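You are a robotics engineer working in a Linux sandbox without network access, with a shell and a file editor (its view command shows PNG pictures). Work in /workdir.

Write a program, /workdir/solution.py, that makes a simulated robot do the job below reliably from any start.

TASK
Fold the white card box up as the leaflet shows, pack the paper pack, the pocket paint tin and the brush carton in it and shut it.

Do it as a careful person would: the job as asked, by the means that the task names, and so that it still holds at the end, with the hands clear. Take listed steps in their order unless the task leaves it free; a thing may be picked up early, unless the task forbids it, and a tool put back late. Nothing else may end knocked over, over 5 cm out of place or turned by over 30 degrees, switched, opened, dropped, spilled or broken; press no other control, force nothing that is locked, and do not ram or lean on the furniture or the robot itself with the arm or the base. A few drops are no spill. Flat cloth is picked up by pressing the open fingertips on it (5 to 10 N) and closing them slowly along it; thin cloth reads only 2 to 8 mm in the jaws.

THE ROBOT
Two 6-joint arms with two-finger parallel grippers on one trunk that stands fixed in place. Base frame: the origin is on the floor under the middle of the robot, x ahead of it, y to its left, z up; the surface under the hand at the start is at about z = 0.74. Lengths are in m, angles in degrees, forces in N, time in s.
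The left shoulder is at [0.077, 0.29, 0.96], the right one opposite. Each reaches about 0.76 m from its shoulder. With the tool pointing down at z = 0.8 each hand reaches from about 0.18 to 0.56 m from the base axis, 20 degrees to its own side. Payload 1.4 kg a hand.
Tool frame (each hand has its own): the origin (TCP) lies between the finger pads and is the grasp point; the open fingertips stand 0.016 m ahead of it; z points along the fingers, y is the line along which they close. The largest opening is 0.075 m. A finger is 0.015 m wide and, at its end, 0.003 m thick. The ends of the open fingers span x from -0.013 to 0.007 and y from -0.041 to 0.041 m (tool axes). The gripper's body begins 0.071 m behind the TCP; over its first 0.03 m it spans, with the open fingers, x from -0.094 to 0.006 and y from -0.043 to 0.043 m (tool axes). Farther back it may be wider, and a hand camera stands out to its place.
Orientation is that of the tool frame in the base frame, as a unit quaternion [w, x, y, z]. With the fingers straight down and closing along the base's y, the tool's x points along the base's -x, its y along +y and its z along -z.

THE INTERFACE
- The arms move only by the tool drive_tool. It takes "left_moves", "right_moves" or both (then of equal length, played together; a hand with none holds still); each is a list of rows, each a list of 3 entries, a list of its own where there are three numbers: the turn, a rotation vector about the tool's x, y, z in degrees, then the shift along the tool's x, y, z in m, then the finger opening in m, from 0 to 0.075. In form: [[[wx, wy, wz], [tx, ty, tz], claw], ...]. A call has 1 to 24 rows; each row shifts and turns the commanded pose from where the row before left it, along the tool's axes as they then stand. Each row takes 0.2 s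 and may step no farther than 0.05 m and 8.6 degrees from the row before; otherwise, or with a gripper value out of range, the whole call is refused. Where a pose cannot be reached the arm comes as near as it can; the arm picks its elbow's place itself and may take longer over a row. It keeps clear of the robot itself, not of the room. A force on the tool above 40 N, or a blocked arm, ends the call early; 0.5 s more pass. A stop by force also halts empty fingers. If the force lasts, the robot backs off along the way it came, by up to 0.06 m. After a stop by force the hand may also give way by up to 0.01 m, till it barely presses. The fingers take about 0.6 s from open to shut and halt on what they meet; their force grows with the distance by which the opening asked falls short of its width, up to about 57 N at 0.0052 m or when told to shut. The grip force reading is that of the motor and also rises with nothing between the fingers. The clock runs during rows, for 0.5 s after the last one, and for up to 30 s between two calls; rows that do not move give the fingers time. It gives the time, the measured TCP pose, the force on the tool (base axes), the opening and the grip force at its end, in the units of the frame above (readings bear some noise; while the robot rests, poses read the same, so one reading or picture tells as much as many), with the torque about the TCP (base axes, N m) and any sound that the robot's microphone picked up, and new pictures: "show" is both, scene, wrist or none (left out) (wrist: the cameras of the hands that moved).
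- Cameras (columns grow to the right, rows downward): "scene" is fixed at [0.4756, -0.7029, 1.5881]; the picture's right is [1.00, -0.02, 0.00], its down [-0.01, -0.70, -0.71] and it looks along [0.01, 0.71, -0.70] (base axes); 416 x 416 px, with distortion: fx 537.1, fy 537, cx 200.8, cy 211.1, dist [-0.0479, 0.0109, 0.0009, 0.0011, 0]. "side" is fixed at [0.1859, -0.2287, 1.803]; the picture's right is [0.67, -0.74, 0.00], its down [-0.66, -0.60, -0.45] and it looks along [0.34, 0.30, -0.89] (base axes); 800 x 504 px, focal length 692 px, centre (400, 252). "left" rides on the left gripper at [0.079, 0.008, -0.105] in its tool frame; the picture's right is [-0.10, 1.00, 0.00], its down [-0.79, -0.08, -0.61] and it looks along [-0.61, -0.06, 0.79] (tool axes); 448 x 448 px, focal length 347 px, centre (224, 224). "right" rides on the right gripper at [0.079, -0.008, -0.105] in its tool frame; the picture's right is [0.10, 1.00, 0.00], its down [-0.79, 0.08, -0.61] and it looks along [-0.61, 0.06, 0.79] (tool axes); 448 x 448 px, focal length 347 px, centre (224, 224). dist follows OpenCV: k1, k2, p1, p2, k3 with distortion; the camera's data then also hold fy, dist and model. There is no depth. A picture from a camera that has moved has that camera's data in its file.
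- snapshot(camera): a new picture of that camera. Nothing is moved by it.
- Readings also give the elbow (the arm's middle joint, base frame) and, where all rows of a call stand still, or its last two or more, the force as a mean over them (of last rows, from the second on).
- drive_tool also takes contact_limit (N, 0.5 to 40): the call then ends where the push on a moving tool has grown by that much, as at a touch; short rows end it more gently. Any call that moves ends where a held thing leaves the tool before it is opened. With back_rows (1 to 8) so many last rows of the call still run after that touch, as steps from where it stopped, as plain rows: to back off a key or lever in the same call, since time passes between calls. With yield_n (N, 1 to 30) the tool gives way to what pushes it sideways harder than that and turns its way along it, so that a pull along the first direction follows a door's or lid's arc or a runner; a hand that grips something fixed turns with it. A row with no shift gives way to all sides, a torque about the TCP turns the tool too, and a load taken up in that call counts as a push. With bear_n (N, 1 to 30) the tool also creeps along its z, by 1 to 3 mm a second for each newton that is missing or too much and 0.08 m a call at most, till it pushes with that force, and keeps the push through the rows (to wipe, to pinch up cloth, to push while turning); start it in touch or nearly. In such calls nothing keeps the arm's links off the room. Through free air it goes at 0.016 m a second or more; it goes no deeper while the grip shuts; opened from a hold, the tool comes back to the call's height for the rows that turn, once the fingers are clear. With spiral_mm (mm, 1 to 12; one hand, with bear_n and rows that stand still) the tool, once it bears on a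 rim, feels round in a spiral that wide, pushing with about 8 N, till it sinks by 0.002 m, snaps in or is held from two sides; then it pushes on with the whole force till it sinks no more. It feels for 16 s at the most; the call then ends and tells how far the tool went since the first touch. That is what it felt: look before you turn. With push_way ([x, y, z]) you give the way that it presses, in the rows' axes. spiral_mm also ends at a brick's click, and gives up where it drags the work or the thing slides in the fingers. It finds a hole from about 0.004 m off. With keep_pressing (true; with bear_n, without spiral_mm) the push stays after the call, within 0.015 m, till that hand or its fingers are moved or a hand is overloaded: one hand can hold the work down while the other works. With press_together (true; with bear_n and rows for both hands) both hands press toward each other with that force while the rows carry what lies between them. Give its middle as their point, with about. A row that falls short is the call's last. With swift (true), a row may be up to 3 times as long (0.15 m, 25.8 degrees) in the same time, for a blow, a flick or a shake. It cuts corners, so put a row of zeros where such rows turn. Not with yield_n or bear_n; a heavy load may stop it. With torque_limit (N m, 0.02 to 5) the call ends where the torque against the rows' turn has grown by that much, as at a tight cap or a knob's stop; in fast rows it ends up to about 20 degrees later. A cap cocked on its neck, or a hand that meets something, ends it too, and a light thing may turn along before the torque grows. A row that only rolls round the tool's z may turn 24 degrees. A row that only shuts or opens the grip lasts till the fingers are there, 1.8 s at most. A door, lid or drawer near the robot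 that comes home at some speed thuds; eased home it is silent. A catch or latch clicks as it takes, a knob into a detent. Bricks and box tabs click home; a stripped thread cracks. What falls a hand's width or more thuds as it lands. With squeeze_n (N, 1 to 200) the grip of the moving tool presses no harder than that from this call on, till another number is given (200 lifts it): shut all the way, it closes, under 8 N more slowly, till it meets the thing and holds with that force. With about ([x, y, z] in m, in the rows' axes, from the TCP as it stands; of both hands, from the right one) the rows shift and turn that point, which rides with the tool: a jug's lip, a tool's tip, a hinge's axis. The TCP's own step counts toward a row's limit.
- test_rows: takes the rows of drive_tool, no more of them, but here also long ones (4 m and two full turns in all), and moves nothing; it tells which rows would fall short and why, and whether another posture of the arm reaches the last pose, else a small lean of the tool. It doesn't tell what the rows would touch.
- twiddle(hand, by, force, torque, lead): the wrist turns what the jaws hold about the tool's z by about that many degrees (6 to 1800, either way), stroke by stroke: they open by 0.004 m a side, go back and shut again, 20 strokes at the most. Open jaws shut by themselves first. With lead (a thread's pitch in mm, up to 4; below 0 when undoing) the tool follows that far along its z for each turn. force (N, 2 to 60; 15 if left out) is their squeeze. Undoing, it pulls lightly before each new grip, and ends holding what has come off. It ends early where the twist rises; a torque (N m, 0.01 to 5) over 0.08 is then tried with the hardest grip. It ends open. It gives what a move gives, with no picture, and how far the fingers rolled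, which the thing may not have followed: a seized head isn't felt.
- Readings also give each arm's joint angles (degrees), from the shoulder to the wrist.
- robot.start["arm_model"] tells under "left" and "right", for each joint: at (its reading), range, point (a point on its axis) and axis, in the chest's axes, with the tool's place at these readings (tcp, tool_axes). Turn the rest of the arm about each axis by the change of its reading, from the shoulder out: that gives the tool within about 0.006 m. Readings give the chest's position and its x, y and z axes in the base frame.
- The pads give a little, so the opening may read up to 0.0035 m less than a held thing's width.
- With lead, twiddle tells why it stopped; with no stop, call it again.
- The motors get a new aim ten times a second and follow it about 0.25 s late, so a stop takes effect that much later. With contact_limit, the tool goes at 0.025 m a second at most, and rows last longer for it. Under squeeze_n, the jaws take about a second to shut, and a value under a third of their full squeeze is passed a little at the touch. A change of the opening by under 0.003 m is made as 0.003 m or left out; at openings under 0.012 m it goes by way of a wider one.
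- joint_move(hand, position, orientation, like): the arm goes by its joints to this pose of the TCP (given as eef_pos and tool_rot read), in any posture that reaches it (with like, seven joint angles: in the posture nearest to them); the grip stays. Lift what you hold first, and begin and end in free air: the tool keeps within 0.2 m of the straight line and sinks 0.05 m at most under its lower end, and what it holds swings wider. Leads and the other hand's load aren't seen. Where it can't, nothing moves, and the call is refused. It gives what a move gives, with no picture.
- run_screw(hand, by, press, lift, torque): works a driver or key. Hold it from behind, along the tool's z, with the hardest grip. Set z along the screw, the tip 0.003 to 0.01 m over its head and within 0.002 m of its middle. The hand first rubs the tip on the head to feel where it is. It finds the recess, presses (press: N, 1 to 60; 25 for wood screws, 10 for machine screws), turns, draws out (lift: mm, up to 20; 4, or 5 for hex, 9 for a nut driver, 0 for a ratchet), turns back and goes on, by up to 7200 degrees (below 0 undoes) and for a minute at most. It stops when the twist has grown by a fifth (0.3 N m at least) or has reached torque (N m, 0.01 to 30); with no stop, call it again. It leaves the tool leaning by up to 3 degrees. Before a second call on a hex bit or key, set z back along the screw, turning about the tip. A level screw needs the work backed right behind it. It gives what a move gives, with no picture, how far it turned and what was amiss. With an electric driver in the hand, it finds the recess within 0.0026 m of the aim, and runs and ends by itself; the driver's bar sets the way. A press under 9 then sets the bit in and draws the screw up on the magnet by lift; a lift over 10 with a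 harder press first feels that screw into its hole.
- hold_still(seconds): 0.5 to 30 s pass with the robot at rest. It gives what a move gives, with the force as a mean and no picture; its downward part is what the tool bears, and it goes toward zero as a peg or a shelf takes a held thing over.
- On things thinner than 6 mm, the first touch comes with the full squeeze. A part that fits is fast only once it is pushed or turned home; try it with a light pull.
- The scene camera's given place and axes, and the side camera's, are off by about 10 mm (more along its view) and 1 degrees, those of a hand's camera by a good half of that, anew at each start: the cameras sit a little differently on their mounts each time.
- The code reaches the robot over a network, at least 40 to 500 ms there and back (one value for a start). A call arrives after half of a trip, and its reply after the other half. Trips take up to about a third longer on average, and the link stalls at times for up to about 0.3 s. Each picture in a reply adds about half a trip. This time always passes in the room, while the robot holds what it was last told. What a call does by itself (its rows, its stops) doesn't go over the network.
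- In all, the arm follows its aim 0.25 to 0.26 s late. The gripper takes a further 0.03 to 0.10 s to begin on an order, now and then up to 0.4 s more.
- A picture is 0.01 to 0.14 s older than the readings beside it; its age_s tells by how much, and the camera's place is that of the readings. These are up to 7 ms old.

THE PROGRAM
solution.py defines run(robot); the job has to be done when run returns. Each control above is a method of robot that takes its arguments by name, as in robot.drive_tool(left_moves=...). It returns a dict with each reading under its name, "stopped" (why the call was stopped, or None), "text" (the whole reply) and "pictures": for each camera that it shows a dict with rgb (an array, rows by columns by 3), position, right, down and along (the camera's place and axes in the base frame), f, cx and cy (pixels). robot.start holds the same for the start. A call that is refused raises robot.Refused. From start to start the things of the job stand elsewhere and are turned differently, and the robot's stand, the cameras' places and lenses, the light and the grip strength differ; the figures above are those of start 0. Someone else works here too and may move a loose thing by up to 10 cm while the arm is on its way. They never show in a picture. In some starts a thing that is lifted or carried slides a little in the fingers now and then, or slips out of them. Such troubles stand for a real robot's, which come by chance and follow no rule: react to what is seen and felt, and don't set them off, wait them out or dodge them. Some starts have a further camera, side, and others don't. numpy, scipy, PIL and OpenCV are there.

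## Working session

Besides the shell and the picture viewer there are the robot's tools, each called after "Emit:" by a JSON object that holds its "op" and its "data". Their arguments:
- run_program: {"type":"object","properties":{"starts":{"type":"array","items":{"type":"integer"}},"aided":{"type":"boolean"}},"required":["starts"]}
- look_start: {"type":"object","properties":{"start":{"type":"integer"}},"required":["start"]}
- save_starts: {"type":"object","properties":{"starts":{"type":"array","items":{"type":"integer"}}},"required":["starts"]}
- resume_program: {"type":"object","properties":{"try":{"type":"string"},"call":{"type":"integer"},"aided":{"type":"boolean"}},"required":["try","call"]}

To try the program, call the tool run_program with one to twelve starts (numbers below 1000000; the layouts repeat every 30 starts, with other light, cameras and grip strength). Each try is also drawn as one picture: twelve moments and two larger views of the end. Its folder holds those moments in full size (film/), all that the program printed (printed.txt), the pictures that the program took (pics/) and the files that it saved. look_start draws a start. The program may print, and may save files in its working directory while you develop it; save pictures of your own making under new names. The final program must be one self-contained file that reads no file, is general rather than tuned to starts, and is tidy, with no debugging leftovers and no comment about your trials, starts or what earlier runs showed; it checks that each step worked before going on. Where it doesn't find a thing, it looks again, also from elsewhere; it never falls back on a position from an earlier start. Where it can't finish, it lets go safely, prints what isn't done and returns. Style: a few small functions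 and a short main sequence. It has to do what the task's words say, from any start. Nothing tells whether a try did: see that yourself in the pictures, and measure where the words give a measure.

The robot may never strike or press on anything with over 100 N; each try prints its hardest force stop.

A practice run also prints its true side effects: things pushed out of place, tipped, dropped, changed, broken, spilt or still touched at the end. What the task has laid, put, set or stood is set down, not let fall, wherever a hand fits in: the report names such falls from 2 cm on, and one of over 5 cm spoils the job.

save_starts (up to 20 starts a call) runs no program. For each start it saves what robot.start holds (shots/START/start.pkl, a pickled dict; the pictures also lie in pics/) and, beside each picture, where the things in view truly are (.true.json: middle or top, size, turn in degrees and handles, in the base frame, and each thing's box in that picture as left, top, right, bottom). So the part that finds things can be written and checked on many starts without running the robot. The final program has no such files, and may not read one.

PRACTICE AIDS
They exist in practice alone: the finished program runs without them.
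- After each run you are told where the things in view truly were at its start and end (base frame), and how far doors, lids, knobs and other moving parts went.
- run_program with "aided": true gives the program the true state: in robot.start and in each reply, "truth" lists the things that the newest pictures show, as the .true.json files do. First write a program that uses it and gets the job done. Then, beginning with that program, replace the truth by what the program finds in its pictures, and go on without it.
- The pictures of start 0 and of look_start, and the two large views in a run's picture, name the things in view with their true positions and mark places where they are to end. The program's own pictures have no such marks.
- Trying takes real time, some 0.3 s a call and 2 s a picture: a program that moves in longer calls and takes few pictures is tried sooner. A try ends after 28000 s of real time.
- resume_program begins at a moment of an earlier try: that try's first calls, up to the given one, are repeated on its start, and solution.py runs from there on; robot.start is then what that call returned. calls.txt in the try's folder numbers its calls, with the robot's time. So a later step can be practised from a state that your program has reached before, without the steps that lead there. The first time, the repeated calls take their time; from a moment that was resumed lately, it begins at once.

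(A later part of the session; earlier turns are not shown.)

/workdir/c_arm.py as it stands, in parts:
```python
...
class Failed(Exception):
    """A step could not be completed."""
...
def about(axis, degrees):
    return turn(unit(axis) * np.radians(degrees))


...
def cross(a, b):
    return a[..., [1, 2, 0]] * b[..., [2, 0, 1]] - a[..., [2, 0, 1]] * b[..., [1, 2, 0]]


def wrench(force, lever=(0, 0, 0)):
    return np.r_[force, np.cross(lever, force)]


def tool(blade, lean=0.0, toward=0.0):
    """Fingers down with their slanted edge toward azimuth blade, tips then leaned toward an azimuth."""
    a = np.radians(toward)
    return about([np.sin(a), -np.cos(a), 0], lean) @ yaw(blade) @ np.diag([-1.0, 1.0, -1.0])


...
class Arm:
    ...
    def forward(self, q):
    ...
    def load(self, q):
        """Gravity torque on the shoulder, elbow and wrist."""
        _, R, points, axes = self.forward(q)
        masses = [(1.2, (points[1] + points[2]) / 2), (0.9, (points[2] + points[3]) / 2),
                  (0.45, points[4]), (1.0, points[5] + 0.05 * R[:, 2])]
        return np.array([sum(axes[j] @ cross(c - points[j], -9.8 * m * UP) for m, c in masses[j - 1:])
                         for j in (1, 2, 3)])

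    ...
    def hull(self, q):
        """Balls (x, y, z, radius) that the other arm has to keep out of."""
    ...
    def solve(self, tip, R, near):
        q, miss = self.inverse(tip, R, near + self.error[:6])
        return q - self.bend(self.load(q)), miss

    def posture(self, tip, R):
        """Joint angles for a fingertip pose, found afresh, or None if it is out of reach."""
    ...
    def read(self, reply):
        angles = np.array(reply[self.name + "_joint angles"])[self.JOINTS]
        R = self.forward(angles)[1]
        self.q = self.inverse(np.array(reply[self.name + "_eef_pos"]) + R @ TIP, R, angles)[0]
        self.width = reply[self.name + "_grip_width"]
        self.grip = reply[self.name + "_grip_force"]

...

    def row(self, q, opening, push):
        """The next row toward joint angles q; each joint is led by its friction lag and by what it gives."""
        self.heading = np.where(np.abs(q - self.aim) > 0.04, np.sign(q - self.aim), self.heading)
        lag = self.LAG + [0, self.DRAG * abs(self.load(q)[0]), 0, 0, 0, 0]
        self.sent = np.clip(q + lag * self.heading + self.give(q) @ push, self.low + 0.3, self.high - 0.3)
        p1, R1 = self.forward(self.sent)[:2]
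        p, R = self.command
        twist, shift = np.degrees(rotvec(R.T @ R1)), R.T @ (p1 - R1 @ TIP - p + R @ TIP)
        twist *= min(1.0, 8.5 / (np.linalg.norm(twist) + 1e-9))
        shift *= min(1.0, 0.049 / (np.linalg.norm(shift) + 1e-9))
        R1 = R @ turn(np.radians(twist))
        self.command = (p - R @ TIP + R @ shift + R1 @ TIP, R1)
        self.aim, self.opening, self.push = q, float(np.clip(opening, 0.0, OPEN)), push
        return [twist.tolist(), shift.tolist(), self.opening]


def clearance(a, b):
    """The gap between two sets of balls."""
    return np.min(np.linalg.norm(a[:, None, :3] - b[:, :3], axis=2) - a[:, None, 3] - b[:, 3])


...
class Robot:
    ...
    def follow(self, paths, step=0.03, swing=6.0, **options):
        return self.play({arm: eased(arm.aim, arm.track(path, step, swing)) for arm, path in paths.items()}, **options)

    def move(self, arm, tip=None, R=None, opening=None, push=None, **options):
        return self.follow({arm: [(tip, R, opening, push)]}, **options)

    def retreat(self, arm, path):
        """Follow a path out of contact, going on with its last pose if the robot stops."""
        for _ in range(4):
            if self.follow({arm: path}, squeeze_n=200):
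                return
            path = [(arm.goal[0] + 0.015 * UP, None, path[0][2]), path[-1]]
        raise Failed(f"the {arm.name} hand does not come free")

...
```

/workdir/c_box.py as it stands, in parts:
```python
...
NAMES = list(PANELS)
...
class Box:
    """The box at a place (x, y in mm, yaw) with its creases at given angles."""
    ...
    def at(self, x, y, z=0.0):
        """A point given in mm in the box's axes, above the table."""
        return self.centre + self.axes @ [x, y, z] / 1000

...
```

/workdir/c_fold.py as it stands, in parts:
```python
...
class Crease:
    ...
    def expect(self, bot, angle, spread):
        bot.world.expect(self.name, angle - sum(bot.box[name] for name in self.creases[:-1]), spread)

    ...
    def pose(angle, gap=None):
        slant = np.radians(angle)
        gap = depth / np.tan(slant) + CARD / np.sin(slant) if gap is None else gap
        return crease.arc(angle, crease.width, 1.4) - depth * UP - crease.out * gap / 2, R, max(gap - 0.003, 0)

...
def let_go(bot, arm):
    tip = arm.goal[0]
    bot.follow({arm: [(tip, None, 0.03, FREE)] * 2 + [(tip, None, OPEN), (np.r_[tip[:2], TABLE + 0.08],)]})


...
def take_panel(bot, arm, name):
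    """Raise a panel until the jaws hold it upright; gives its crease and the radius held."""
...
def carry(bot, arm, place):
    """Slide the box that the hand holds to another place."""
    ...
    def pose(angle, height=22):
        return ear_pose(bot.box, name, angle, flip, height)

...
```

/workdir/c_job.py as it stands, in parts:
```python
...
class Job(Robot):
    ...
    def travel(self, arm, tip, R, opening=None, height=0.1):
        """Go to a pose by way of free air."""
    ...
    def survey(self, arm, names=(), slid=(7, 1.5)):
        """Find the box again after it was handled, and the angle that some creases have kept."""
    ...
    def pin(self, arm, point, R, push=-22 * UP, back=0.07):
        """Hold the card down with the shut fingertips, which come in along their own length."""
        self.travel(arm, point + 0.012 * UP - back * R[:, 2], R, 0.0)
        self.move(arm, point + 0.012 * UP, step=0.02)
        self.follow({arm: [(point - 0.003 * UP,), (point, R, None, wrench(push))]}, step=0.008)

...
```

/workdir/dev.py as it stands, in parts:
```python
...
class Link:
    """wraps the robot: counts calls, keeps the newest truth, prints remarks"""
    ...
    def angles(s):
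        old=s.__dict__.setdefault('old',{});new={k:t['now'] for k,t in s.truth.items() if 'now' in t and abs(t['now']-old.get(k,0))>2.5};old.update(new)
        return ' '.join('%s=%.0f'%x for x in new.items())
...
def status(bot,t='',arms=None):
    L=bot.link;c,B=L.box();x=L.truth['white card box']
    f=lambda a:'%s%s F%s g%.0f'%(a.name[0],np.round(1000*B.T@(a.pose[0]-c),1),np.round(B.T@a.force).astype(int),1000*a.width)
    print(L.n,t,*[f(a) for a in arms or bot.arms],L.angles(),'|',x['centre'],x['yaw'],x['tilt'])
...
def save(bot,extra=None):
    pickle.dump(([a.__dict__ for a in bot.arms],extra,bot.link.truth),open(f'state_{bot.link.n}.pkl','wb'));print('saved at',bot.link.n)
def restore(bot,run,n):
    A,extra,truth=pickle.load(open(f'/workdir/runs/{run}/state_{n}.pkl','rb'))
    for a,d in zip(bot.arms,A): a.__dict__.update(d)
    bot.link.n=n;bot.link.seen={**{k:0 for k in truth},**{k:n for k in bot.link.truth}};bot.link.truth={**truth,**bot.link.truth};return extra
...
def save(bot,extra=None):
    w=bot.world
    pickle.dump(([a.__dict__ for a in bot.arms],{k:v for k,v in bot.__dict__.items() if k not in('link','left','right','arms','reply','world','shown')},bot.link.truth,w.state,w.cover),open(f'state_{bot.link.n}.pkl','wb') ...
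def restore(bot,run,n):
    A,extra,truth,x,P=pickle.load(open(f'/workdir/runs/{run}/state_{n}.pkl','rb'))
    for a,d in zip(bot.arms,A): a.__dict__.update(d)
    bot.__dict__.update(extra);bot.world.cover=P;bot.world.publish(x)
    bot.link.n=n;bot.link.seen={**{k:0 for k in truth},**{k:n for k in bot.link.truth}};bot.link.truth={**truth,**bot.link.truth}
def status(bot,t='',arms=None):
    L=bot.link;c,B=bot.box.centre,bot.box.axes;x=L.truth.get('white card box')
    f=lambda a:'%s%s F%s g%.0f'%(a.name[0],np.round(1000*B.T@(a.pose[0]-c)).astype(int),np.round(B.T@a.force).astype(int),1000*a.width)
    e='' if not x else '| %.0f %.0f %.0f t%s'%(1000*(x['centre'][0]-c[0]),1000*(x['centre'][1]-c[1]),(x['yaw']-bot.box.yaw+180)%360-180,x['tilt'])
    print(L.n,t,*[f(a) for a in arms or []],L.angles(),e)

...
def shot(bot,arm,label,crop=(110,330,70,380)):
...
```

Emit:
{"op": "resume_program", "data": {"try": "040_start18", "call": 264, "aided": true}}

```text
start 18: the program ran to its end; ended at 723 s after 75 calls; force stops 0; side effects: none; picture: runs/042_start18/film.png
truly, at the start (base frame, m): white card box middle [0.425, 0.082, 0.741], turned 0.0 degrees; paper pack middle [0.293, -0.107, 0.748], turned 147.0 degrees; white card box inside top [0.425, 0.083, 0.743], turned 0.0 degrees; pocket paint tin middle [0.311, -0.221, 0.749], turned -162.0 degrees; brush carton middle [0.585, -0.137, 0.748], turned -134.0 degrees; white card box left side middle [0.313, 0.081, 0.741], turned to 0.0 degrees (shut 90.0, open 0.0); white card box left back ear middle [0.313, 0.182, 0.741], turned to 0.0 degrees (shut 90.0, open 0.0); white card box left front ear middle [0.313, -0.021, 0.741], turned to -0.0 degrees (shut 90.0, open 0.0); white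 card box back wall middle [0.424, 0.183, 0.741], turned to -0.0 degrees (shut 90.0, open 0.0); white card box front wall middle [0.425, -0.02, 0.741], turned to -0.0 degrees (shut 90.0, open 0.0); white card box wall top middle [0.425, -0.049, 0.741], turned to -0.0 degrees (shut 90.0, open 0.0); white card box left lid wing middle [0.323, 0.283, 0.741], turned to 0.0 degrees (shut 90.0, open 0.0); white card box inner wall middle [0.425, -0.077, 0.741], turned to -0.0 degrees (shut 90.0, open 0.0); white card box lid middle [0.424, 0.28, 0.741], turned to 0.0 degrees (shut 90.0, open 0.0); white card box right side middle [0.536, 0.082, 0.741], turned to 0.0 degrees (shut 90.0, open 0.0); white card box right back ear middle [0.536, 0.183, 0.741], turned to 0.0 degrees (shut 90.0, open 0.0)
truly, at the end (base frame, m): white card box middle [0.424, 0.234, 0.742], turned -14.0 degrees; paper pack middle [0.293, -0.107, 0.748], turned 147.0 degrees; white card box inside top [0.425, 0.236, 0.743], turned -14.0 degrees; pocket paint tin middle [0.311, -0.221, 0.749], turned -162.0 degrees; brush carton middle [0.585, -0.137, 0.748], turned -134.0 degrees; white card box inner wall middle [0.391, 0.1, 0.776], turned to 62.6 degrees (shut 90.0, open 0.0); white card box wall top middle [0.393, 0.109, 0.751], turned to 4.5 degrees (shut 90.0, open 0.0); white card box front wall middle [0.4, 0.136, 0.746], turned to 10.4 degrees (shut 90.0, open 0.0); white card box left front ear middle [0.343, 0.172, 0.772], turned to 77.2 degrees (shut 90.0, open 0.0); white card box right front ear middle [0.465, 0.14, 0.77], turned to 72.5 degrees (shut 90.0, open 0.0); white card box left side middle [0.335, 0.256, 0.766], turned to 76.7 degrees (shut 90.0, open 0.0); white card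 box right side middle [0.512, 0.213, 0.767], turned to 81.9 degrees (shut 90.0, open 0.0); white card box left back ear middle [0.379, 0.327, 0.773], turned to 77.1 degrees (shut 90.0, open 0.0); white card box right back ear middle [0.506, 0.299, 0.771], turned to 70.5 degrees (shut 90.0, open 0.0); white card box back wall middle [0.448, 0.333, 0.742], turned to -0.8 degrees (shut 90.0, open 0.0); white card box lid middle [0.471, 0.427, 0.746], turned to 4.2 degrees (shut 90.0, open 0.0)
truly, parts that move: white card box left side turns from 90 (shut) to 0 (open) degrees: 0 at the start, 0 to 90.4 on the way, 76.7 at the end; white card box left back ear turns from 90 (shut) to 0 (open) degrees: 0 at the start, 0 to 78.4 on the way, 77.1 at the end; white card box left front ear turns from 90 (shut) to 0 (open) degrees: -0 at the start, -0.4 to 134.1 on the way, 77.2 at the end; white card box back wall turns from 90 (shut) to 0 (open) degrees: -0 at the start, -1 to 1.5 on the way, -0.8 at the end; white card box front wall turns from 90 (shut) to 0 (open) degrees: -0 at the start, -5.6 to 30 on the way, 10.4 at the end; white card box wall top turns from 90 (shut) to 0 (open) degrees: -0 at the start, -1.7 to 13.2 on the way, 4.5 at the end; white card box left lid wing turns from 90 (shut) to 0 (open) degrees: 0 at the start, 0 to 88.8 on the way, 88.7 at the end; white card box inner wall turns from 90 (shut) to 0 (open) degrees: -0 at the start, -0 to 107.1 on the way, 62.6 at the end
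  plan right front ear 12 180 -40
269 see at 352 197 -2 
275 ear l(87,-110,22)F(0,-1,-4)g2 front=-3 top=-2 inner=4 R=90 | 18 0 -1 t1
277 turned l(67,-62,24)F(0,2,-0)g2 front=2 inner=1 R=83 RF=124 | 30 -6 -5 t1
282 see RF 73/72 at 366 191 -6 
saved at 284
  plan left front ear 39 0 40
287 see at 365 192 -6 
293 ear l(-87,-108,21)F(-0,-0,-2)g2 L=90 front=-2 RF=72 | 17 -1 -1 t0
295 turned l(-59,-47,21)F(-0,-1,-0)g2 LF=134 | 17 -1 -1 t1
300 see LF 75/77 at 364 191 -7 
saved at 302
305 see top -1/2 inner 14/9 at 364 192 -7 
  prise 68/68 gf13 lean 28 g55/45 gf6 [11.6, 38.0] guess 24
313 see top -2/4 inner 19/14 at 374 209 -8 
  prise 67/67 gf10 lean 29 g49/43 gf8 [9.6, 46.8] guess 26
321 see top -1/3 inner 23/20 at 385 230 -10 [0.  0.8 1.  0.7]
  prise 64/67 gf9 lean 27 g48/40 gf0 [12.3, 64.1] guess 26
329 see top -0/4 inner 36/32 at 395 241 -12 
332 pinched 25 gf14 l(3,-129,28)F(0,-0,-2)g2 L=77 LF=76 front=2 top=13 inner=72 | 25 -0 -2 t0
334 bent 150 l(12,-110,42)F(2,-1,-4)g3 LF=84 front=30 inner=107 R=87 RF=103 | 30 -4 -0 t0
339 see top 0/4 inner 78/63 at 406 236 -13 [0.  0.8 0.  0.7]
saved at 339
```

```bash
cd /workdir && cat > c_roll.py <<'E'
from c_fold import *
from dev import shot

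# ---------------------------------------------------------------- the rolled front wall


def front_pose(box, tilt, outer, lean, opening, push=(0, 0), across=0):
    """The jaws across the front wall with the outer fingertip at (y, z) and a push (y, z)."""
    R = about(box.axes[:, 0], lean) @ box.axes @ tool(0, tilt, 0)
    half = opening / 2 * np.array([np.cos(np.radians(lean)), np.sin(np.radians(lean))])
    return box.at(across, *(outer + half)), R, opening / 1000, wrench(box.axes @ [0, *push])


def raising(box, tilt):
    """The outer finger gets under the front wall and swings it up."""
    start, steps = max(box["front"], 0), []
    for angle in np.r_[start, start, np.linspace(start, 90, 10)]:
        c, s = np.cos(np.radians(angle)), np.sin(np.radians(angle))
        corner = np.array([-76.5, 1.4]) + np.interp(angle, [0, 45], [57, 51]) * np.array([-c, s]) - 1.4 * np.array([s, c])
        tip = corner + 9 * np.array([np.sin(np.radians(42)), -np.cos(np.radians(42))])
        tip = [min(tip[0], -77), max(tip[1], 0.5)]
        force = np.interp(angle - start, [0, 15, 90], [0, 4.5, 6]) * np.array([s, c]) + 2 * np.array([c, -s])
        steps.append((tip, 42, 75, force))
    steps[0] = (np.add(steps[0][0], [-18, 25]), 42, 75, (0, 0))
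    steps[1] = (np.add(steps[1][0], [-15, 0]), 42, 75, (0, -1))
    return [front_pose(box, tilt, *step) for step in steps]


def rolling(box, tilt):
    """The inner fingertip pushes the inner wall round, while the outer one stays behind the front wall."""
    steps = []
    for angle in (-40, -20, 0, 15, 30, 45, 60, 75, 90):
        c, s = np.cos(np.radians(angle)), np.sin(np.radians(angle))
        crease = np.array([np.interp(angle, [-25, 90], [-75.5, -70]), np.interp(angle, [-25, 90], [58.3, 53])])
        inner = crease + 30 * np.array([c, -s]) + 1.4 * np.array([s, c])
        lean = np.interp(angle, [-40, 0, 45, 75], [45, 32, 12, 0])
        gap = inner[0] + 78
        force = np.interp(angle, [-30, 0, 60, 90], [0, 10, 8, 3])
        steps.append(([-78, inner[1] - gap * np.tan(np.radians(lean))], lean, gap / np.cos(np.radians(lean)) - 1.5,
                      (np.interp(angle, [-30, 0, 60], [6, 1, 4]), -force)))
    return [front_pose(box, tilt, *step) for step in steps]


def plan_roll(bot):
    box, plans = bot.box, []
    for tilt in (10, 18, 26, 34):
        postures = [bot.right.posture(*pose[:2]) for pose in raising(box, tilt)[::2] + rolling(box, tilt)[::2]]
        if all(q is not None for q in postures):
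            swept = np.concatenate([bot.right.hull(q) for q in postures])
            for lean, blade in itertools.product((25, 35), (-90, -60, -30, 0)):
                R = box.axes @ tool(blade, lean, -90)
                q = bot.left.posture(box.at(0, 35, 2.8), R)
                if q is not None:
                    plans.append((min(clearance(swept, bot.left.hull(q)), 0.03), -len(plans), tilt, R))
    if not plans:
        raise Failed("the front wall is out of reach")
    return max(plans)


def roll_front(bot):
    left, right = bot.arms
    room, _, tilt, R = plan_roll(bot)
    print('  plan', round(1000 * room), tilt, np.round(R[:, 2], 2), np.round(R[:, 0], 2))
    bot.pin(left, bot.box.at(0, 35, 2.8), R, bot.box.axes @ [0, -2, -25])
    tip, R = raising(bot.box, tilt)[0][:2]
    bot.travel(right, tip + 0.03 * UP, R, OPEN, 0.1)
    bot.survey(right, ("front",))
    path = raising(bot.box, tilt)
    bot.follow({right: path[:3]}, step=0.01)
    status(bot, 'scoop', [right, left]); shot(bot, right, 'scoop')
    bot.follow({right: path[3:7]}, step=0.01)
    status(bot, 'half', [right, left]); shot(bot, right, 'half')
    bot.follow({right: path[7:]}, step=0.01)
    status(bot, 'up', [right, left]); shot(bot, right, 'up')
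    path = rolling(bot.box, tilt)
    for k in range(0, 9, 2):
        bot.follow({right: path[max(k - 1, 0):k + 1]}, step=0.008, swing=4)
        status(bot, 'roll', [right, left]); shot(bot, right, 'roll')
E
cat > t_plan2.py <<'E'
from c_roll import *
import pickle,types,time
st=pickle.load(open('shots/18/start.pkl','rb'))
L,R=Arm(st,'left'),Arm(st,'right')
for place in((380,160,0),(380,190,0),(420,190,0),(380,230,0),(420,230,0),(380,230,-15),(420,230,-15),(420,230,15)):
    bot=types.SimpleNamespace(left=L,right=R,box=Box(place,np.zeros(len(NAMES))))
    t=time.time()
    try: p=plan_roll(bot);print(place,round(1000*p[0]),p[2],np.round(p[3][:,2],2),np.round(p[3][:,0],2),round(time.time()-t,1))
    except Failed as e: print(place,e)
E
python t_plan2.py
```

```text
(380, 160, 0) 30 10 [ 0.   -0.42 -0.91] [-0.87  0.45 -0.21] 0.1
(380, 190, 0) 30 10 [ 0.   -0.42 -0.91] [-0.87  0.45 -0.21] 0.2
(420, 190, 0) 30 18 [ 0.   -0.42 -0.91] [-0.5   0.78 -0.37] 0.1
(380, 230, 0) 30 26 [ 0.   -0.42 -0.91] [-0.5   0.78 -0.37] 0.1
(420, 230, 0) 30 34 [ 0.   -0.42 -0.91] [-0.5   0.78 -0.37] 0.1
(380, 230, -15) 30 26 [-0.11 -0.41 -0.91] [-0.72  0.66 -0.21] 0.1
(420, 230, -15) the front wall is out of reach
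(420, 230, 15) 30 34 [ 0.11 -0.41 -0.91] [-0.69  0.63 -0.37] 0.1
```

```bash
cd /workdir && cat > solution.py <<'E'
import sys; sys.path.insert(0,'/workdir')
from c_roll import *
from dev import *
def run(robot):
    bot=Job(Link(robot));L,R=bot.arms;w=bot.world
    restore(bot,'042_start18',339);bot.link.angles()
    w.expect('inner',65,4);w.expect('front',8,4)
    crease,radius=take_panel(bot,L,'inner')
    carry(bot,L,np.array([385,180,0]))
    let_go(bot,L)
    w.expect('inner',65,6);w.expect('front',8,4)
    bot.survey(L,('inner',))
    save(bot)
    roll_front(bot)
    save(bot)
E
```

```text
(no output)
```

Emit:
{"op": "resume_program", "data": {"try": "042_start18", "call": 339, "aided": true}}

```text
start 18: the program ran to its end; ended at 770 s after 35 calls; force stops 0; side effects: kit box is still touched; kit box front is still touched; kit box roll is still touched; kit box inner is still touched; picture: runs/043_start18/film.png
truly, at the start (base frame, m): white card box middle [0.425, 0.082, 0.741], turned 0.0 degrees; paper pack middle [0.293, -0.107, 0.748], turned 147.0 degrees; white card box inside top [0.425, 0.083, 0.743], turned 0.0 degrees; pocket paint tin middle [0.311, -0.221, 0.749], turned -162.0 degrees; brush carton middle [0.585, -0.137, 0.748], turned -134.0 degrees; white card box left side middle [0.313, 0.081, 0.741], turned to 0.0 degrees (shut 90.0, open 0.0); white card box left back ear middle [0.313, 0.182, 0.741], turned to 0.0 degrees (shut 90.0, open 0.0); white card box left front ear middle [0.313, -0.021, 0.741], turned to -0.0 degrees (shut 90.0, open 0.0); white card box back wall middle [0.424, 0.183, 0.741], turned to -0.0 degrees (shut 90.0, open 0.0); white card box front wall middle [0.425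, -0.02, 0.741], turned to -0.0 degrees (shut 90.0, open 0.0); white card box wall top middle [0.425, -0.049, 0.741], turned to -0.0 degrees (shut 90.0, open 0.0); white card box left lid wing middle [0.323, 0.283, 0.741], turned to 0.0 degrees (shut 90.0, open 0.0); white card box inner wall middle [0.425, -0.077, 0.741], turned to -0.0 degrees (shut 90.0, open 0.0); white card box lid middle [0.424, 0.28, 0.741], turned to 0.0 degrees (shut 90.0, open 0.0); white card box right side middle [0.536, 0.082, 0.741], turned to 0.0 degrees (shut 90.0, open 0.0); white card box right back ear middle [0.536, 0.183, 0.741], turned to 0.0 degrees (shut 90.0, open 0.0)
truly, at the end (base frame, m): white card box middle [0.404, 0.193, 0.741], turned -2.0 degrees; paper pack middle [0.293, -0.107, 0.748], turned 147.0 degrees; white card box inside top [0.405, 0.195, 0.743], turned -2.0 degrees; pocket paint tin middle [0.311, -0.221, 0.749], turned -162.0 degrees; brush carton middle [0.585, -0.137, 0.748], turned -134.0 degrees; white card box inner wall middle [0.402, 0.135, 0.792], turned to 115.4 degrees (shut 90.0, open 0.0); white card box wall top middle [0.401, 0.112, 0.795], turned to -6.6 degrees (shut 90.0, open 0.0); white card box front wall middle [0.401, 0.115, 0.767], turned to 85.2 degrees (shut 90.0, open 0.0); white card box back wall middle [0.408, 0.295, 0.741], turned to 0.0 degrees (shut 90.0, open 0.0); white card box left front ear middle [0.341, 0.138, 0.766], turned to 121.4 degrees (shut 90.0, open 0.0); white card box right front ear middle [0.463, 0.132, 0.766], turned to 119.5 degrees (shut 90.0, open 0.0); white card box right back ear middle [0.467, 0.274, 0.766], turned to 70.4 degrees (shut 90.0, open 0.0); white card box left back ear middle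 [0.349, 0.275, 0.766], turned to 77.0 degrees (shut 90.0, open 0.0); white card box right side middle [0.491, 0.19, 0.767], turned to 90.8 degrees (shut 90.0, open 0.0); white card box left side middle [0.319, 0.197, 0.767], turned to 91.3 degrees (shut 90.0, open 0.0); white card box lid middle [0.412, 0.391, 0.746], turned to 3.9 degrees (shut 90.0, open 0.0)
truly, parts that move: white card box left side turns from 90 (shut) to 0 (open) degrees: 0 at the start, 0 to 91.3 on the way, 91.3 at the end; white card box left back ear turns from 90 (shut) to 0 (open) degrees: 0 at the start, 0 to 78.4 on the way, 77 at the end; white card box left front ear turns from 90 (shut) to 0 (open) degrees: -0 at the start, -0.4 to 134.1 on the way, 121.4 at the end; white card box back wall turns from 90 (shut) to 0 (open) degrees: -0 at the start, -1 to 1.5 on the way, 0 at the end; white card box front wall turns from 90 (shut) to 0 (open) degrees: -0 at the start, -5.6 to 88.4 on the way, 85.2 at the end; white card box wall top turns from 90 (shut) to 0 (open) degrees: -0 at the start, -16.4 to 13.2 on the way, -6.6 at the end; white card box left lid wing turns from 90 (shut) to 0 (open) degrees: 0 at the start, 0 to 88.8 on the way, 88.6 at the end; white card box inner wall turns from 90 (shut) to 0 (open) degrees: -0 at the start, -0 to 117.5 on the way, 115.4 at the end
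342 see top -0/4 inner 69/63 at 406 236 -13 
345 pinched 30 gf55 l(-0,-128,28)F(1,0,0)g2 inner=71 | 19 0 -1 t0
349 see inner 68/63 at 387 187 -0 
saved at 349
  plan 30 10 [-0.   -0.42 -0.91] [-0.5   0.79 -0.37]
358 see front 16/13 at 387 188 -0 [0.6 0.8 0.6 0.8]
359 scoop r(-5,-96,33)F(1,4,-2)g75 l(-2,35,3)F(-0,-3,-25)g0 front=13 inner=63 | 17 -2 -1 t0
361 half r(-0,-73,60)F(0,5,0)g75 l(-2,35,3)F(-0,-3,-25)g0 front=49 R=77 RF=76 | 17 -2 -1 t0
363 up r(-2,-49,67)F(0,6,-3)g75 l(-2,35,3)F(-0,-3,-25)g0 L=74 LF=92 front=88 R=75 RF=90 | 17 -2 -1 t0
365 roll r(-2,-71,56)F(0,5,5)g46 l(-1,39,3)F(-0,-3,-25)g0 L=77 LF=80 front=58 top=-16 inner=117 RF=80 | 17 5 -2 t0
367 roll r(-3,-66,49)F(1,5,-16)g46 l(-1,39,3)F(-0,-3,-25)g0 LF=93 front=67 RF=93 | 17 5 -2 t0
369 roll r(-2,-60,47)F(1,6,-17)g46 l(-1,39,3)F(-0,-3,-25)g0 L=83 LF=104 front=73 top=-8 R=83 RF=103 | 17 5 -2 t0
371 roll r(-1,-51,45)F(1,5,-16)g46 l(-1,39,3)F(-0,-3,-25)g0 L=89 LF=118 front=82 R=89 RF=116 | 17 5 -2 t0
373 roll r(-1,-52,39)F(3,4,-13)g46 l(-1,39,3)F(-0,-3,-25)g0 LF=122 front=85 RF=120 | 17 5 -2 t0
saved at 374
```

View /workdir/runs/043_start18/shots.png

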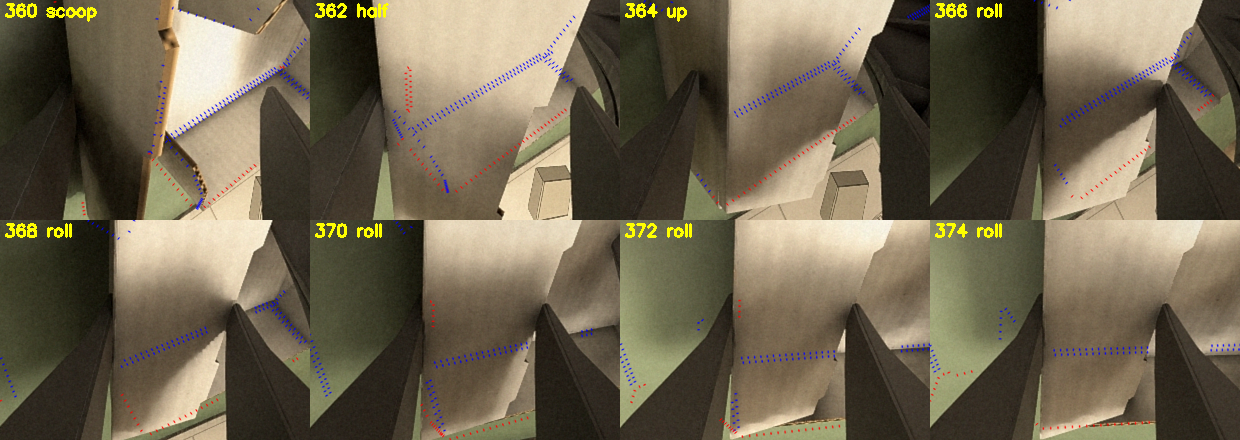

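```bash
cd /workdir && python - <<'E'
s=open('c_roll.py').read()
a=s.index('def front_pose');b=s.index('def plan_roll')
s=s[:a]+'''def front_path(box, tilt, keys, rows=1):
    """Poses with the jaws across the front wall, through keys of: outer fingertip y and z, lean, opening, push y and z."""
    keys, path = np.array(keys, float), []
    for index in np.arange((len(keys) - 1) * rows + 1) / rows:
        y, z, lean, opening, *push = (np.interp(index, np.arange(len(keys)), column) for column in keys.T)
        R = about(box.axes[:, 0], lean) @ box.axes @ tool(0, tilt, 0)
        middle = np.array([y, z]) + opening / 2 * np.array([np.cos(np.radians(lean)), np.sin(np.radians(lean))])
        path.append((box.at(0, *middle), R, opening / 1000, wrench(box.axes @ [0, *push])))
    return path


def raising(start):
    """The outer finger gets under the front wall and swings it up."""
    keys = []
    for angle in np.linspace(max(start, 0), 90, 10):
        c, s = np.cos(np.radians(angle)), np.sin(np.radians(angle))
        corner = np.array([-76.5, 1.4]) + np.interp(angle, [0, 45], [57, 51]) * np.array([-c, s]) - 1.4 * np.array([s, c])
        y, z = corner + [6, -7]
        force = np.interp(angle - start, [0, 15, 90], [0, 4.5, 6]) * np.array([s, c]) + 2 * np.array([c, -s]) * (angle < 75)
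        keys.append([min(y, -78), max(z, 0.5), np.interp(angle, [45, 90], [42, 56]), 75, *force])
    y, z = keys[0][:2]
    return [[y - 18, z + 25, 42, 75, 0, 0], [y - 15, z, 42, 75, 0, -1]] + keys


def rolling():
    """The inner fingertip pushes the inner wall round, while the outer one stays behind the front wall."""
    keys = [[-78, 45, 56, opening, 6, 0] for opening in (75, 60, 45)]
    for angle in (-30, -15, 0, 15, 30, 45, 60, 75, 90):
        c, s = np.cos(np.radians(angle)), np.sin(np.radians(angle))
        crease = np.array([np.interp(angle, [-25, 90], [-75.5, -70]), np.interp(angle, [-25, 90], [58.3, 53])])
        y, z = crease + 29 * np.array([c, -s]) + 1.4 * np.array([s, c])
        lean = np.radians(np.interp(angle, [-30, 0, 45, 75], [46, 30, 10, 0]))
        keys.append([-78, z - (y + 78) * np.tan(lean), np.degrees(lean), (y + 78) / np.cos(lean) - 1.5,
                     np.interp(angle, [-30, 0, 60], [6, 4, 5]), np.interp(angle, [-30, 0, 60, 90], [0, -10, -8, -3])])
    return keys


'''+s[b:]
s=s.replace('raising(box, tilt)[::2] + rolling(box, tilt)[::2]','front_path(box, tilt, raising(0) + rolling())[::2]')
a=s.index('    tip, R = raising(bot.box')
s=s[:a]+'''    tip, R = front_path(bot.box, tilt, raising(bot.box["front"]))[0][:2]
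    bot.travel(right, tip + 0.03 * UP, R, OPEN, 0.1)
    bot.survey(right, ("front",))
    bot.follow({right: front_path(bot.box, tilt, raising(bot.box["front"]))}, step=0.01)
    status(bot, 'up', [right, left]); shot(bot, right, 'up');save(bot)
    path = front_path(bot.box, tilt, rolling(), 3)
    for k in range(0, 34, 5):
        bot.follow({right: path[k:k + 5]}, step=0.008, swing=4)
        status(bot, 'roll', [right]); shot(bot, right, 'roll')
'''
s=s.replace('import shot','import shot, save').replace('[0, -2, -25]','[0, -3, -25]')
open('c_roll.py','w').write(s)
E
cat > solution.py <<'E'
import sys; sys.path.insert(0,'/workdir')
from c_roll import *
from dev import *
def run(robot):
    bot=Job(Link(robot));L,R=bot.arms;w=bot.world
    restore(bot,'043_start18',349);bot.link.angles()
    roll_front(bot)
    save(bot)
E
python t_plan2.py
```

```text
(380, 160, 0) 30 10 [ 0.   -0.42 -0.91] [-0.87  0.45 -0.21] 0.2
(380, 190, 0) 30 10 [ 0.   -0.42 -0.91] [-0.87  0.45 -0.21] 0.2
(420, 190, 0) 30 18 [ 0.   -0.42 -0.91] [-0.87  0.45 -0.21] 0.1
(380, 230, 0) 30 26 [ 0.   -0.42 -0.91] [-0.87  0.45 -0.21] 0.1
(420, 230, 0) 30 34 [ 0.   -0.42 -0.91] [-0.5   0.78 -0.37] 0.1
(380, 230, -15) 30 34 [-0.11 -0.41 -0.91] [-0.72  0.66 -0.21] 0.1
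(420, 230, -15) the front wall is out of reach
(420, 230, 15) 30 34 [ 0.11 -0.41 -0.91] [-0.69  0.63 -0.37] 0.1
```

Emit:
{"op": "resume_program", "data": {"try": "043_start18", "call": 349, "aided": true}}

```text
start 18: the program ran to its end; ended at 773 s after 25 calls; force stops 0; side effects: kit box is still touched; kit box inner is still touched; picture: runs/044_start18/film.png
truly, at the start (base frame, m): white card box middle [0.425, 0.082, 0.741], turned 0.0 degrees; paper pack middle [0.293, -0.107, 0.748], turned 147.0 degrees; white card box inside top [0.425, 0.083, 0.743], turned 0.0 degrees; pocket paint tin middle [0.311, -0.221, 0.749], turned -162.0 degrees; brush carton middle [0.585, -0.137, 0.748], turned -134.0 degrees; white card box left side middle [0.313, 0.081, 0.741], turned to 0.0 degrees (shut 90.0, open 0.0); white card box left back ear middle [0.313, 0.182, 0.741], turned to 0.0 degrees (shut 90.0, open 0.0); white card box left front ear middle [0.313, -0.021, 0.741], turned to -0.0 degrees (shut 90.0, open 0.0); white card box back wall middle [0.424, 0.183, 0.741], turned to -0.0 degrees (shut 90.0, open 0.0); white card box front wall middle [0.425, -0.02, 0.741], turned to -0.0 degrees (shut 90.0, open 0.0); white card box wall top middle [0.425, -0.049, 0.741], turned to -0.0 degrees (shut 90.0, open 0.0); white card box left lid wing middle [0.323, 0.283, 0.741], turned to 0.0 degrees (shut 90.0, open 0.0); white card box inner wall middle [0.425, -0.077, 0.741], turned to -0.0 degrees (shut 90.0, open 0.0); white card box lid middle [0.424, 0.28, 0.741], turned to 0.0 degrees (shut 90.0, open 0.0); white card box right side middle [0.536, 0.082, 0.741], turned to 0.0 degrees (shut 90.0, open 0.0); white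 card box right back ear middle [0.536, 0.183, 0.741], turned to 0.0 degrees (shut 90.0, open 0.0)
truly, at the end (base frame, m): white card box middle [0.404, 0.186, 0.741], turned -1.0 degrees; paper pack middle [0.293, -0.107, 0.748], turned 147.0 degrees; white card box inside top [0.404, 0.188, 0.743], turned -1.0 degrees; pocket paint tin middle [0.311, -0.221, 0.749], turned -162.0 degrees; brush carton middle [0.585, -0.137, 0.748], turned -134.0 degrees; white card box wall top middle [0.403, 0.117, 0.795], turned to 11.3 degrees (shut 90.0, open 0.0); white card box inner wall middle [0.403, 0.143, 0.798], turned to 70.6 degrees (shut 90.0, open 0.0); white card box front wall middle [0.402, 0.113, 0.767], turned to 97.0 degrees (shut 90.0, open 0.0); white card box back wall middle [0.407, 0.288, 0.741], turned to 0.0 degrees (shut 90.0, open 0.0); white card box right back ear middle [0.473, 0.267, 0.772], turned to 70.5 degrees (shut 90.0, open 0.0); white card box left back ear middle [0.34, 0.267, 0.773], turned to 77.1 degrees (shut 90.0, open 0.0); white card box right front ear middle [0.473, 0.129, 0.772], turned to 126.0 degrees (shut 90.0, open 0.0); white card box left front ear middle [0.333, 0.132, 0.772], turned to 125.0 degrees (shut 90.0, open 0.0); white card box right side middle [0.497, 0.184, 0.766], turned to 75.4 degrees (shut 90.0, open 0.0); white card box left side middle [0.311, 0.189, 0.766], turned to 75.3 degrees (shut 90.0, open 0.0); white card box lid middle [0.409, 0.384, 0.746], turned to 4.0 degrees (shut 90.0, open 0.0)
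truly, parts that move: white card box left side turns from 90 (shut) to 0 (open) degrees: 0 at the start, 0 to 76.7 on the way, 75.3 at the end; white card box left back ear turns from 90 (shut) to 0 (open) degrees: 0 at the start, 0 to 77.1 on the way, 77.1 at the end; white card box left front ear turns from 90 (shut) to 0 (open) degrees: -0 at the start, -0 to 125 on the way, 125 at the end; white card box back wall turns from 90 (shut) to 0 (open) degrees: -0 at the start, -0.8 to -0 on the way, 0 at the end; white card box front wall turns from 90 (shut) to 0 (open) degrees: -0 at the start, -0 to 97 on the way, 97 at the end; white card box wall top turns from 90 (shut) to 0 (open) degrees: -0 at the start, -0 to 11.3 on the way, 11.3 at the end; white card box left lid wing turns from 90 (shut) to 0 (open) degrees: 0 at the start, 0 to 88.6 on the way, 88.6 at the end; white card box inner wall turns from 90 (shut) to 0 (open) degrees: -0 at the start, -0 to 72.1 on the way, 70.6 at the end
  plan 30 18 [-0.   -0.42 -0.91] [-0.86  0.46 -0.21]
358 see front 15/13 at 387 188 -0 [0.7 0.8 0.6 0.8]
359 up r(-0,-61,67)F(-1,2,5)g75 l(-0,35,3)F(-0,-4,-25)g0 L=73 LF=86 front=81 R=74 RF=87 | 17 -2 -1 t0
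saved at 360
361 roll r(-1,-61,68)F(-0,3,4)g55 LF=98 front=92 inner=60 RF=99 | 17 -2 -1 t0
363 roll r(-0,-61,64)F(1,9,-4)g37 LF=108 RF=110 | 17 -2 -1 t0
365 roll r(-1,-60,55)F(2,8,-15)g37 LF=110 front=96 top=9 inner=64 | 17 -2 -1 t0
367 roll r(-1,-59,56)F(3,9,-20)g34 RF=114 | 17 -2 -1 t0
369 roll r(0,-56,58)F(3,8,-19)g28 LF=114 inner=72 | 17 -2 -1 t0
371 roll r(4,-56,61)F(2,7,-17)g18 L=76 LF=121 RF=122 | 17 -2 -1 t0
373 roll r(6,-58,63)F(3,7,-14)g10 LF=125 RF=126 | 17 -2 -1 t0
saved at 374
```

View /workdir/runs/044_start18/shots.png

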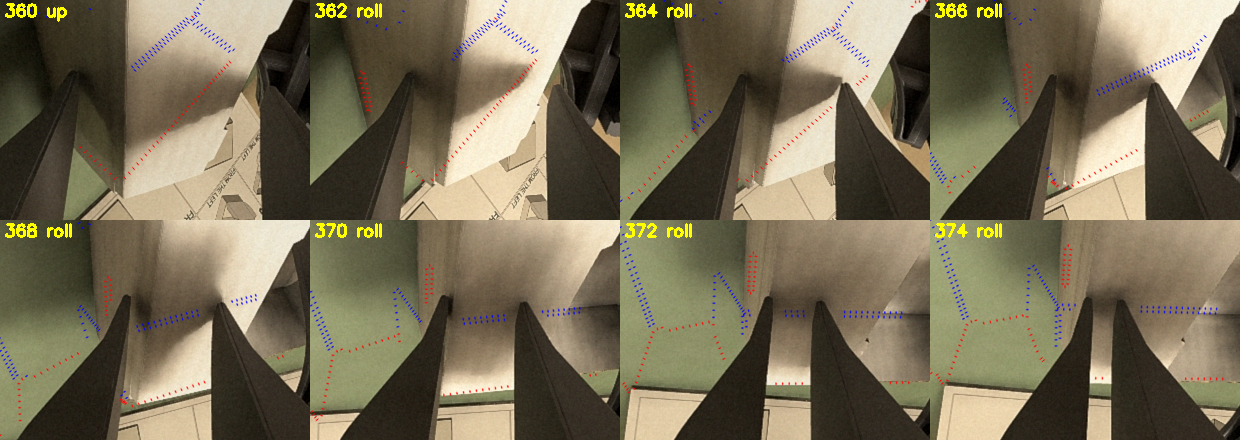

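```bash
cd /workdir && python - <<'E'
s=open('c_roll.py').read()
a=s.index('def raising');b=s.index('def plan_roll')
s=s[:a]+'''def raising(start):
    """The outer finger gets under the front wall and swings it up."""
    keys = []
    for angle in np.linspace(max(start, 0), 83, 10):
        c, s = np.cos(np.radians(angle)), np.sin(np.radians(angle))
        corner = np.array([-76.5, 1.4]) + np.interp(angle, [0, 45], [57, 51]) * np.array([-c, s]) - 1.4 * np.array([s, c])
        y, z = corner + [6, -7]
        force = np.interp(angle - start, [0, 15, 90], [0, 4, 4.5]) * np.array([s, c]) + 2 * np.array([c, -s]) * (angle < 50)
        keys.append([min(y, -83), max(z, 0.5), np.interp(angle, [45, 83], [42, 56]), 75, *force])
    y, z = keys[0][:2]
    return [[y - 18, z + 25, 42, 75, 0, 0], [y - 15, z, 42, 75, 0, -1]] + keys


def rolling():
    """The inner fingertip pushes the inner wall round, while the outer one stays behind the front wall."""
    keys = [[-83, 44, 56, opening, 4, 0] for opening in (75, 60, 48)]
    for angle in (-35, -15, 0, 15, 30, 45, 60, 72, 82):
        c, s = np.cos(np.radians(angle)), np.sin(np.radians(angle))
        crease = np.array([np.interp(angle, [-25, 90], [-83, -77]), np.interp(angle, [-25, 90], [58, 54])])
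        y, z = crease + 29 * np.array([c, -s]) + 1.4 * np.array([s, c])
        lean, outer = np.interp(angle, [-35, 0, 45, 72], [48, 32, 15, 8]), np.interp(angle, [-35, 60], [-83, -81])
        keys.append([outer, z - (y - outer) * np.tan(np.radians(lean)), lean, (y - outer) / np.cos(np.radians(lean)) - 1.5,
                     np.interp(angle, [-35, -15, 15, 82], [4, 0, -1, 3]), np.interp(angle, [-35, 0, 60, 82], [0, -10, -8, -3])])
    return keys


'''+s[b:]
open('c_roll.py','w').write(s)
E
```

```text
(no output)
```

Emit:
{"op": "resume_program", "data": {"try": "043_start18", "call": 349, "aided": true}}

```text
start 18: the program ran to its end; ended at 773 s after 25 calls; force stops 0; side effects: kit box is still touched; kit box front is still touched; kit box roll is still touched; kit box inner is still touched; picture: runs/045_start18/film.png
truly, at the start (base frame, m): white card box middle [0.425, 0.082, 0.741], turned 0.0 degrees; paper pack middle [0.293, -0.107, 0.748], turned 147.0 degrees; white card box inside top [0.425, 0.083, 0.743], turned 0.0 degrees; pocket paint tin middle [0.311, -0.221, 0.749], turned -162.0 degrees; brush carton middle [0.585, -0.137, 0.748], turned -134.0 degrees; white card box left side middle [0.313, 0.081, 0.741], turned to 0.0 degrees (shut 90.0, open 0.0); white card box left back ear middle [0.313, 0.182, 0.741], turned to 0.0 degrees (shut 90.0, open 0.0); white card box left front ear middle [0.313, -0.021, 0.741], turned to -0.0 degrees (shut 90.0, open 0.0); white card box back wall middle [0.424, 0.183, 0.741], turned to -0.0 degrees (shut 90.0, open 0.0); white card box front wall middle [0.425, -0.02, 0.741], turned to -0.0 degrees (shut 90.0, open 0.0); white card box wall top middle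 [0.425, -0.049, 0.741], turned to -0.0 degrees (shut 90.0, open 0.0); white card box left lid wing middle [0.323, 0.283, 0.741], turned to 0.0 degrees (shut 90.0, open 0.0); white card box inner wall middle [0.425, -0.077, 0.741], turned to -0.0 degrees (shut 90.0, open 0.0); white card box lid middle [0.424, 0.28, 0.741], turned to 0.0 degrees (shut 90.0, open 0.0); white card box right side middle [0.536, 0.082, 0.741], turned to 0.0 degrees (shut 90.0, open 0.0); white card box right back ear middle [0.536, 0.183, 0.741], turned to 0.0 degrees (shut 90.0, open 0.0)
truly, at the end (base frame, m): white card box middle [0.404, 0.186, 0.741], turned -1.0 degrees; paper pack middle [0.293, -0.107, 0.748], turned 147.0 degrees; pocket paint tin middle [0.311, -0.221, 0.749], turned -162.0 degrees; brush carton middle [0.585, -0.137, 0.748], turned -134.0 degrees; white card box wall top middle [0.402, 0.11, 0.795], turned to 0.9 degrees (shut 90.0, open 0.0); white card box inner wall middle [0.403, 0.134, 0.792], turned to 103.6 degrees (shut 90.0, open 0.0); white card box front wall middle [0.402, 0.11, 0.767], turned to 91.0 degrees (shut 90.0, open 0.0); white card box back wall middle [0.407, 0.288, 0.741], turned to 0.0 degrees (shut 90.0, open 0.0); white card box right front ear middle [0.464, 0.113, 0.771], turned to 93.2 degrees (shut 90.0, open 0.0); white card box left front ear middle [0.341, 0.117, 0.77], turned to 95.4 degrees (shut 90.0, open 0.0); white card box right back ear middle [0.471, 0.267, 0.77], turned to 70.5 degrees (shut 90.0, open 0.0); white card box left back ear middle [0.343, 0.267, 0.77], turned to 77.1 degrees (shut 90.0, open 0.0); white card box right side middle [0.495, 0.184, 0.766], turned to 80.7 degrees (shut 90.0, open 0.0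); white card box left side middle [0.314, 0.188, 0.766], turned to 81.7 degrees (shut 90.0, open 0.0); white card box lid middle [0.409, 0.384, 0.746], turned to 3.9 degrees (shut 90.0, open 0.0); white card box right lid wing middle [0.492, 0.384, 0.766], turned to 86.5 degrees (shut 90.0, open 0.0)
truly, parts that move: white card box left side turns from 90 (shut) to 0 (open) degrees: 0 at the start, 0 to 81.7 on the way, 81.7 at the end; white card box left back ear turns from 90 (shut) to 0 (open) degrees: 0 at the start, 0 to 77.1 on the way, 77.1 at the end; white card box left front ear turns from 90 (shut) to 0 (open) degrees: -0 at the start, -0 to 98.7 on the way, 95.4 at the end; white card box back wall turns from 90 (shut) to 0 (open) degrees: -0 at the start, -0.8 to -0 on the way, 0 at the end; white card box front wall turns from 90 (shut) to 0 (open) degrees: -0 at the start, -0 to 91.7 on the way, 91 at the end; white card box wall top turns from 90 (shut) to 0 (open) degrees: -0 at the start, -0 to 6.2 on the way, 0.9 at the end; white card box left lid wing turns from 90 (shut) to 0 (open) degrees: 0 at the start, 0 to 88.6 on the way, 88.6 at the end; white card box inner wall turns from 90 (shut) to 0 (open) degrees: -0 at the start, -0 to 103.6 on the way, 103.6 at the end
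  plan 30 10 [-0.   -0.42 -0.91] [ 0.    0.91 -0.42]
358 see front 16/13 at 387 188 -0 [0.7 0.8 0.5 0.8]
359 up r(-1,-64,70)F(0,3,4)g75 l(-6,35,2)F(-0,-3,-25)g0 L=74 LF=84 front=75 R=75 RF=85 | 17 -2 -1 t0
saved at 360
361 roll r(-1,-64,69)F(1,2,3)g56 LF=89 front=86 RF=88 | 17 -2 -1 t0
363 roll r(1,-66,65)F(0,3,-1)g33 LF=94 front=90 inner=60 RF=93 | 17 -2 -1 t0
365 roll r(0,-68,55)F(1,3,-15)g33 inner=72 | 17 -2 -1 t0
367 roll r(0,-65,52)F(1,4,-18)g30 L=77 LF=99 inner=79 R=77 RF=96 | 17 -2 -1 t0
369 roll r(1,-65,54)F(2,5,-19)g24 inner=88 | 17 -2 -1 t0
371 roll r(2,-65,54)F(2,6,-22)g21 L=80 top=1 inner=96 | 17 -2 -1 t0
373 roll r(3,-66,55)F(3,6,-16)g16 LF=96 inner=102 R=81 RF=94 | 17 -2 -1 t0
saved at 374
```

```bash
cd /workdir && python - <<'E'
s=open('c_arm.py').read()
s=s.replace('''    def retreat(self, arm, path):''','''    def guide(self, arm, path, spare=(3, 8), near=0.003, tries=3):
        """Follow a path pose by pose, adding some force (across, upright) while the fingertips lag behind."""
        extra, limit = np.zeros(3), np.array(spare)[[0, 0, 1]]
        for tip, R, opening, push in path:
            for _ in range(tries):
                if not self.move(arm, tip, R, opening, push + wrench(extra), step=0.008, swing=4):
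                    return False
                miss = tip - arm.pose[0]
                extra = np.clip(extra + 0.6 * np.linalg.solve(arm.compliance(), miss), -limit, limit)
                if np.linalg.norm(miss) < near:
                    break
            self.trace(arm, miss, extra)
        return np.linalg.norm(miss) < 2 * near

    def trace(self, arm, miss, extra):
        from dev import status
        status(self, 'miss %.0f %.0f extra %.0f %.0f gf%.0f' % (1000 * miss[1], 1000 * miss[2], extra[1], extra[2], arm.grip), [arm])

    def retreat(self, arm, path):''')
s=s.replace('''    def row(self, q, opening, push):''','''    def compliance(self):
        """Metres that the fingertips give per newton."""
        tip, _, points, axes = self.forward(self.q)
        levers = cross(axes, tip - points)
        return levers.T @ (levers / self.STIFFNESS[:, None])

    def row(self, q, opening, push):''')
open('c_arm.py','w').write(s)
s=open('c_roll.py').read()
a=s.index('def rolling');b=s.index('def plan_roll')
s=s[:a]+'''def rolling():
    """The inner fingertip pushes the inner wall round, while the outer one stays behind the front wall."""
    return [[-83, 42, 56, 75, 3, 0], [-83, 42, 56, 65, 3, 0], [-83, 42, 56, 55, 3, 0], [-83, 42, 56, 45, 3, 0],
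            [-86, 36, 48, 45, 2, -4], [-91, 32, 35, 45, 0, -7], [-94, 30, 22, 42, -1, -8], [-94, 27, 12, 36, -1, -11],
            [-90, 22, 8, 28, 0, -12], [-85, 21, 8, 18, 2, -6], [-80, 21, 6, 8, 2, -3]]


'''+s[b:]
a=s.index("    status(bot, 'up'")
s=s[:a]+'''    bot.tilt = tilt; save(bot)


def roll_rest(bot):
    path = front_path(bot.box, bot.tilt, rolling())
    bot.guide(bot.right, path[:4]); shot(bot, bot.right, 'over')
    bot.guide(bot.right, path[4:9]); shot(bot, bot.right, 'down'); save(bot)
    bot.guide(bot.right, path[9:]); shot(bot, bot.right, 'shut')
'''
open('c_roll.py','w').write(s)
E
cat > solution.py <<'E'
import sys; sys.path.insert(0,'/workdir')
from c_roll import *
from dev import *
def run(robot):
    bot=Job(Link(robot));L,R=bot.arms;w=bot.world
    restore(bot,'045_start18',360);bot.link.angles();bot.tilt=10
    roll_rest(bot)
    save(bot)
E
```

```text
(no output)
```

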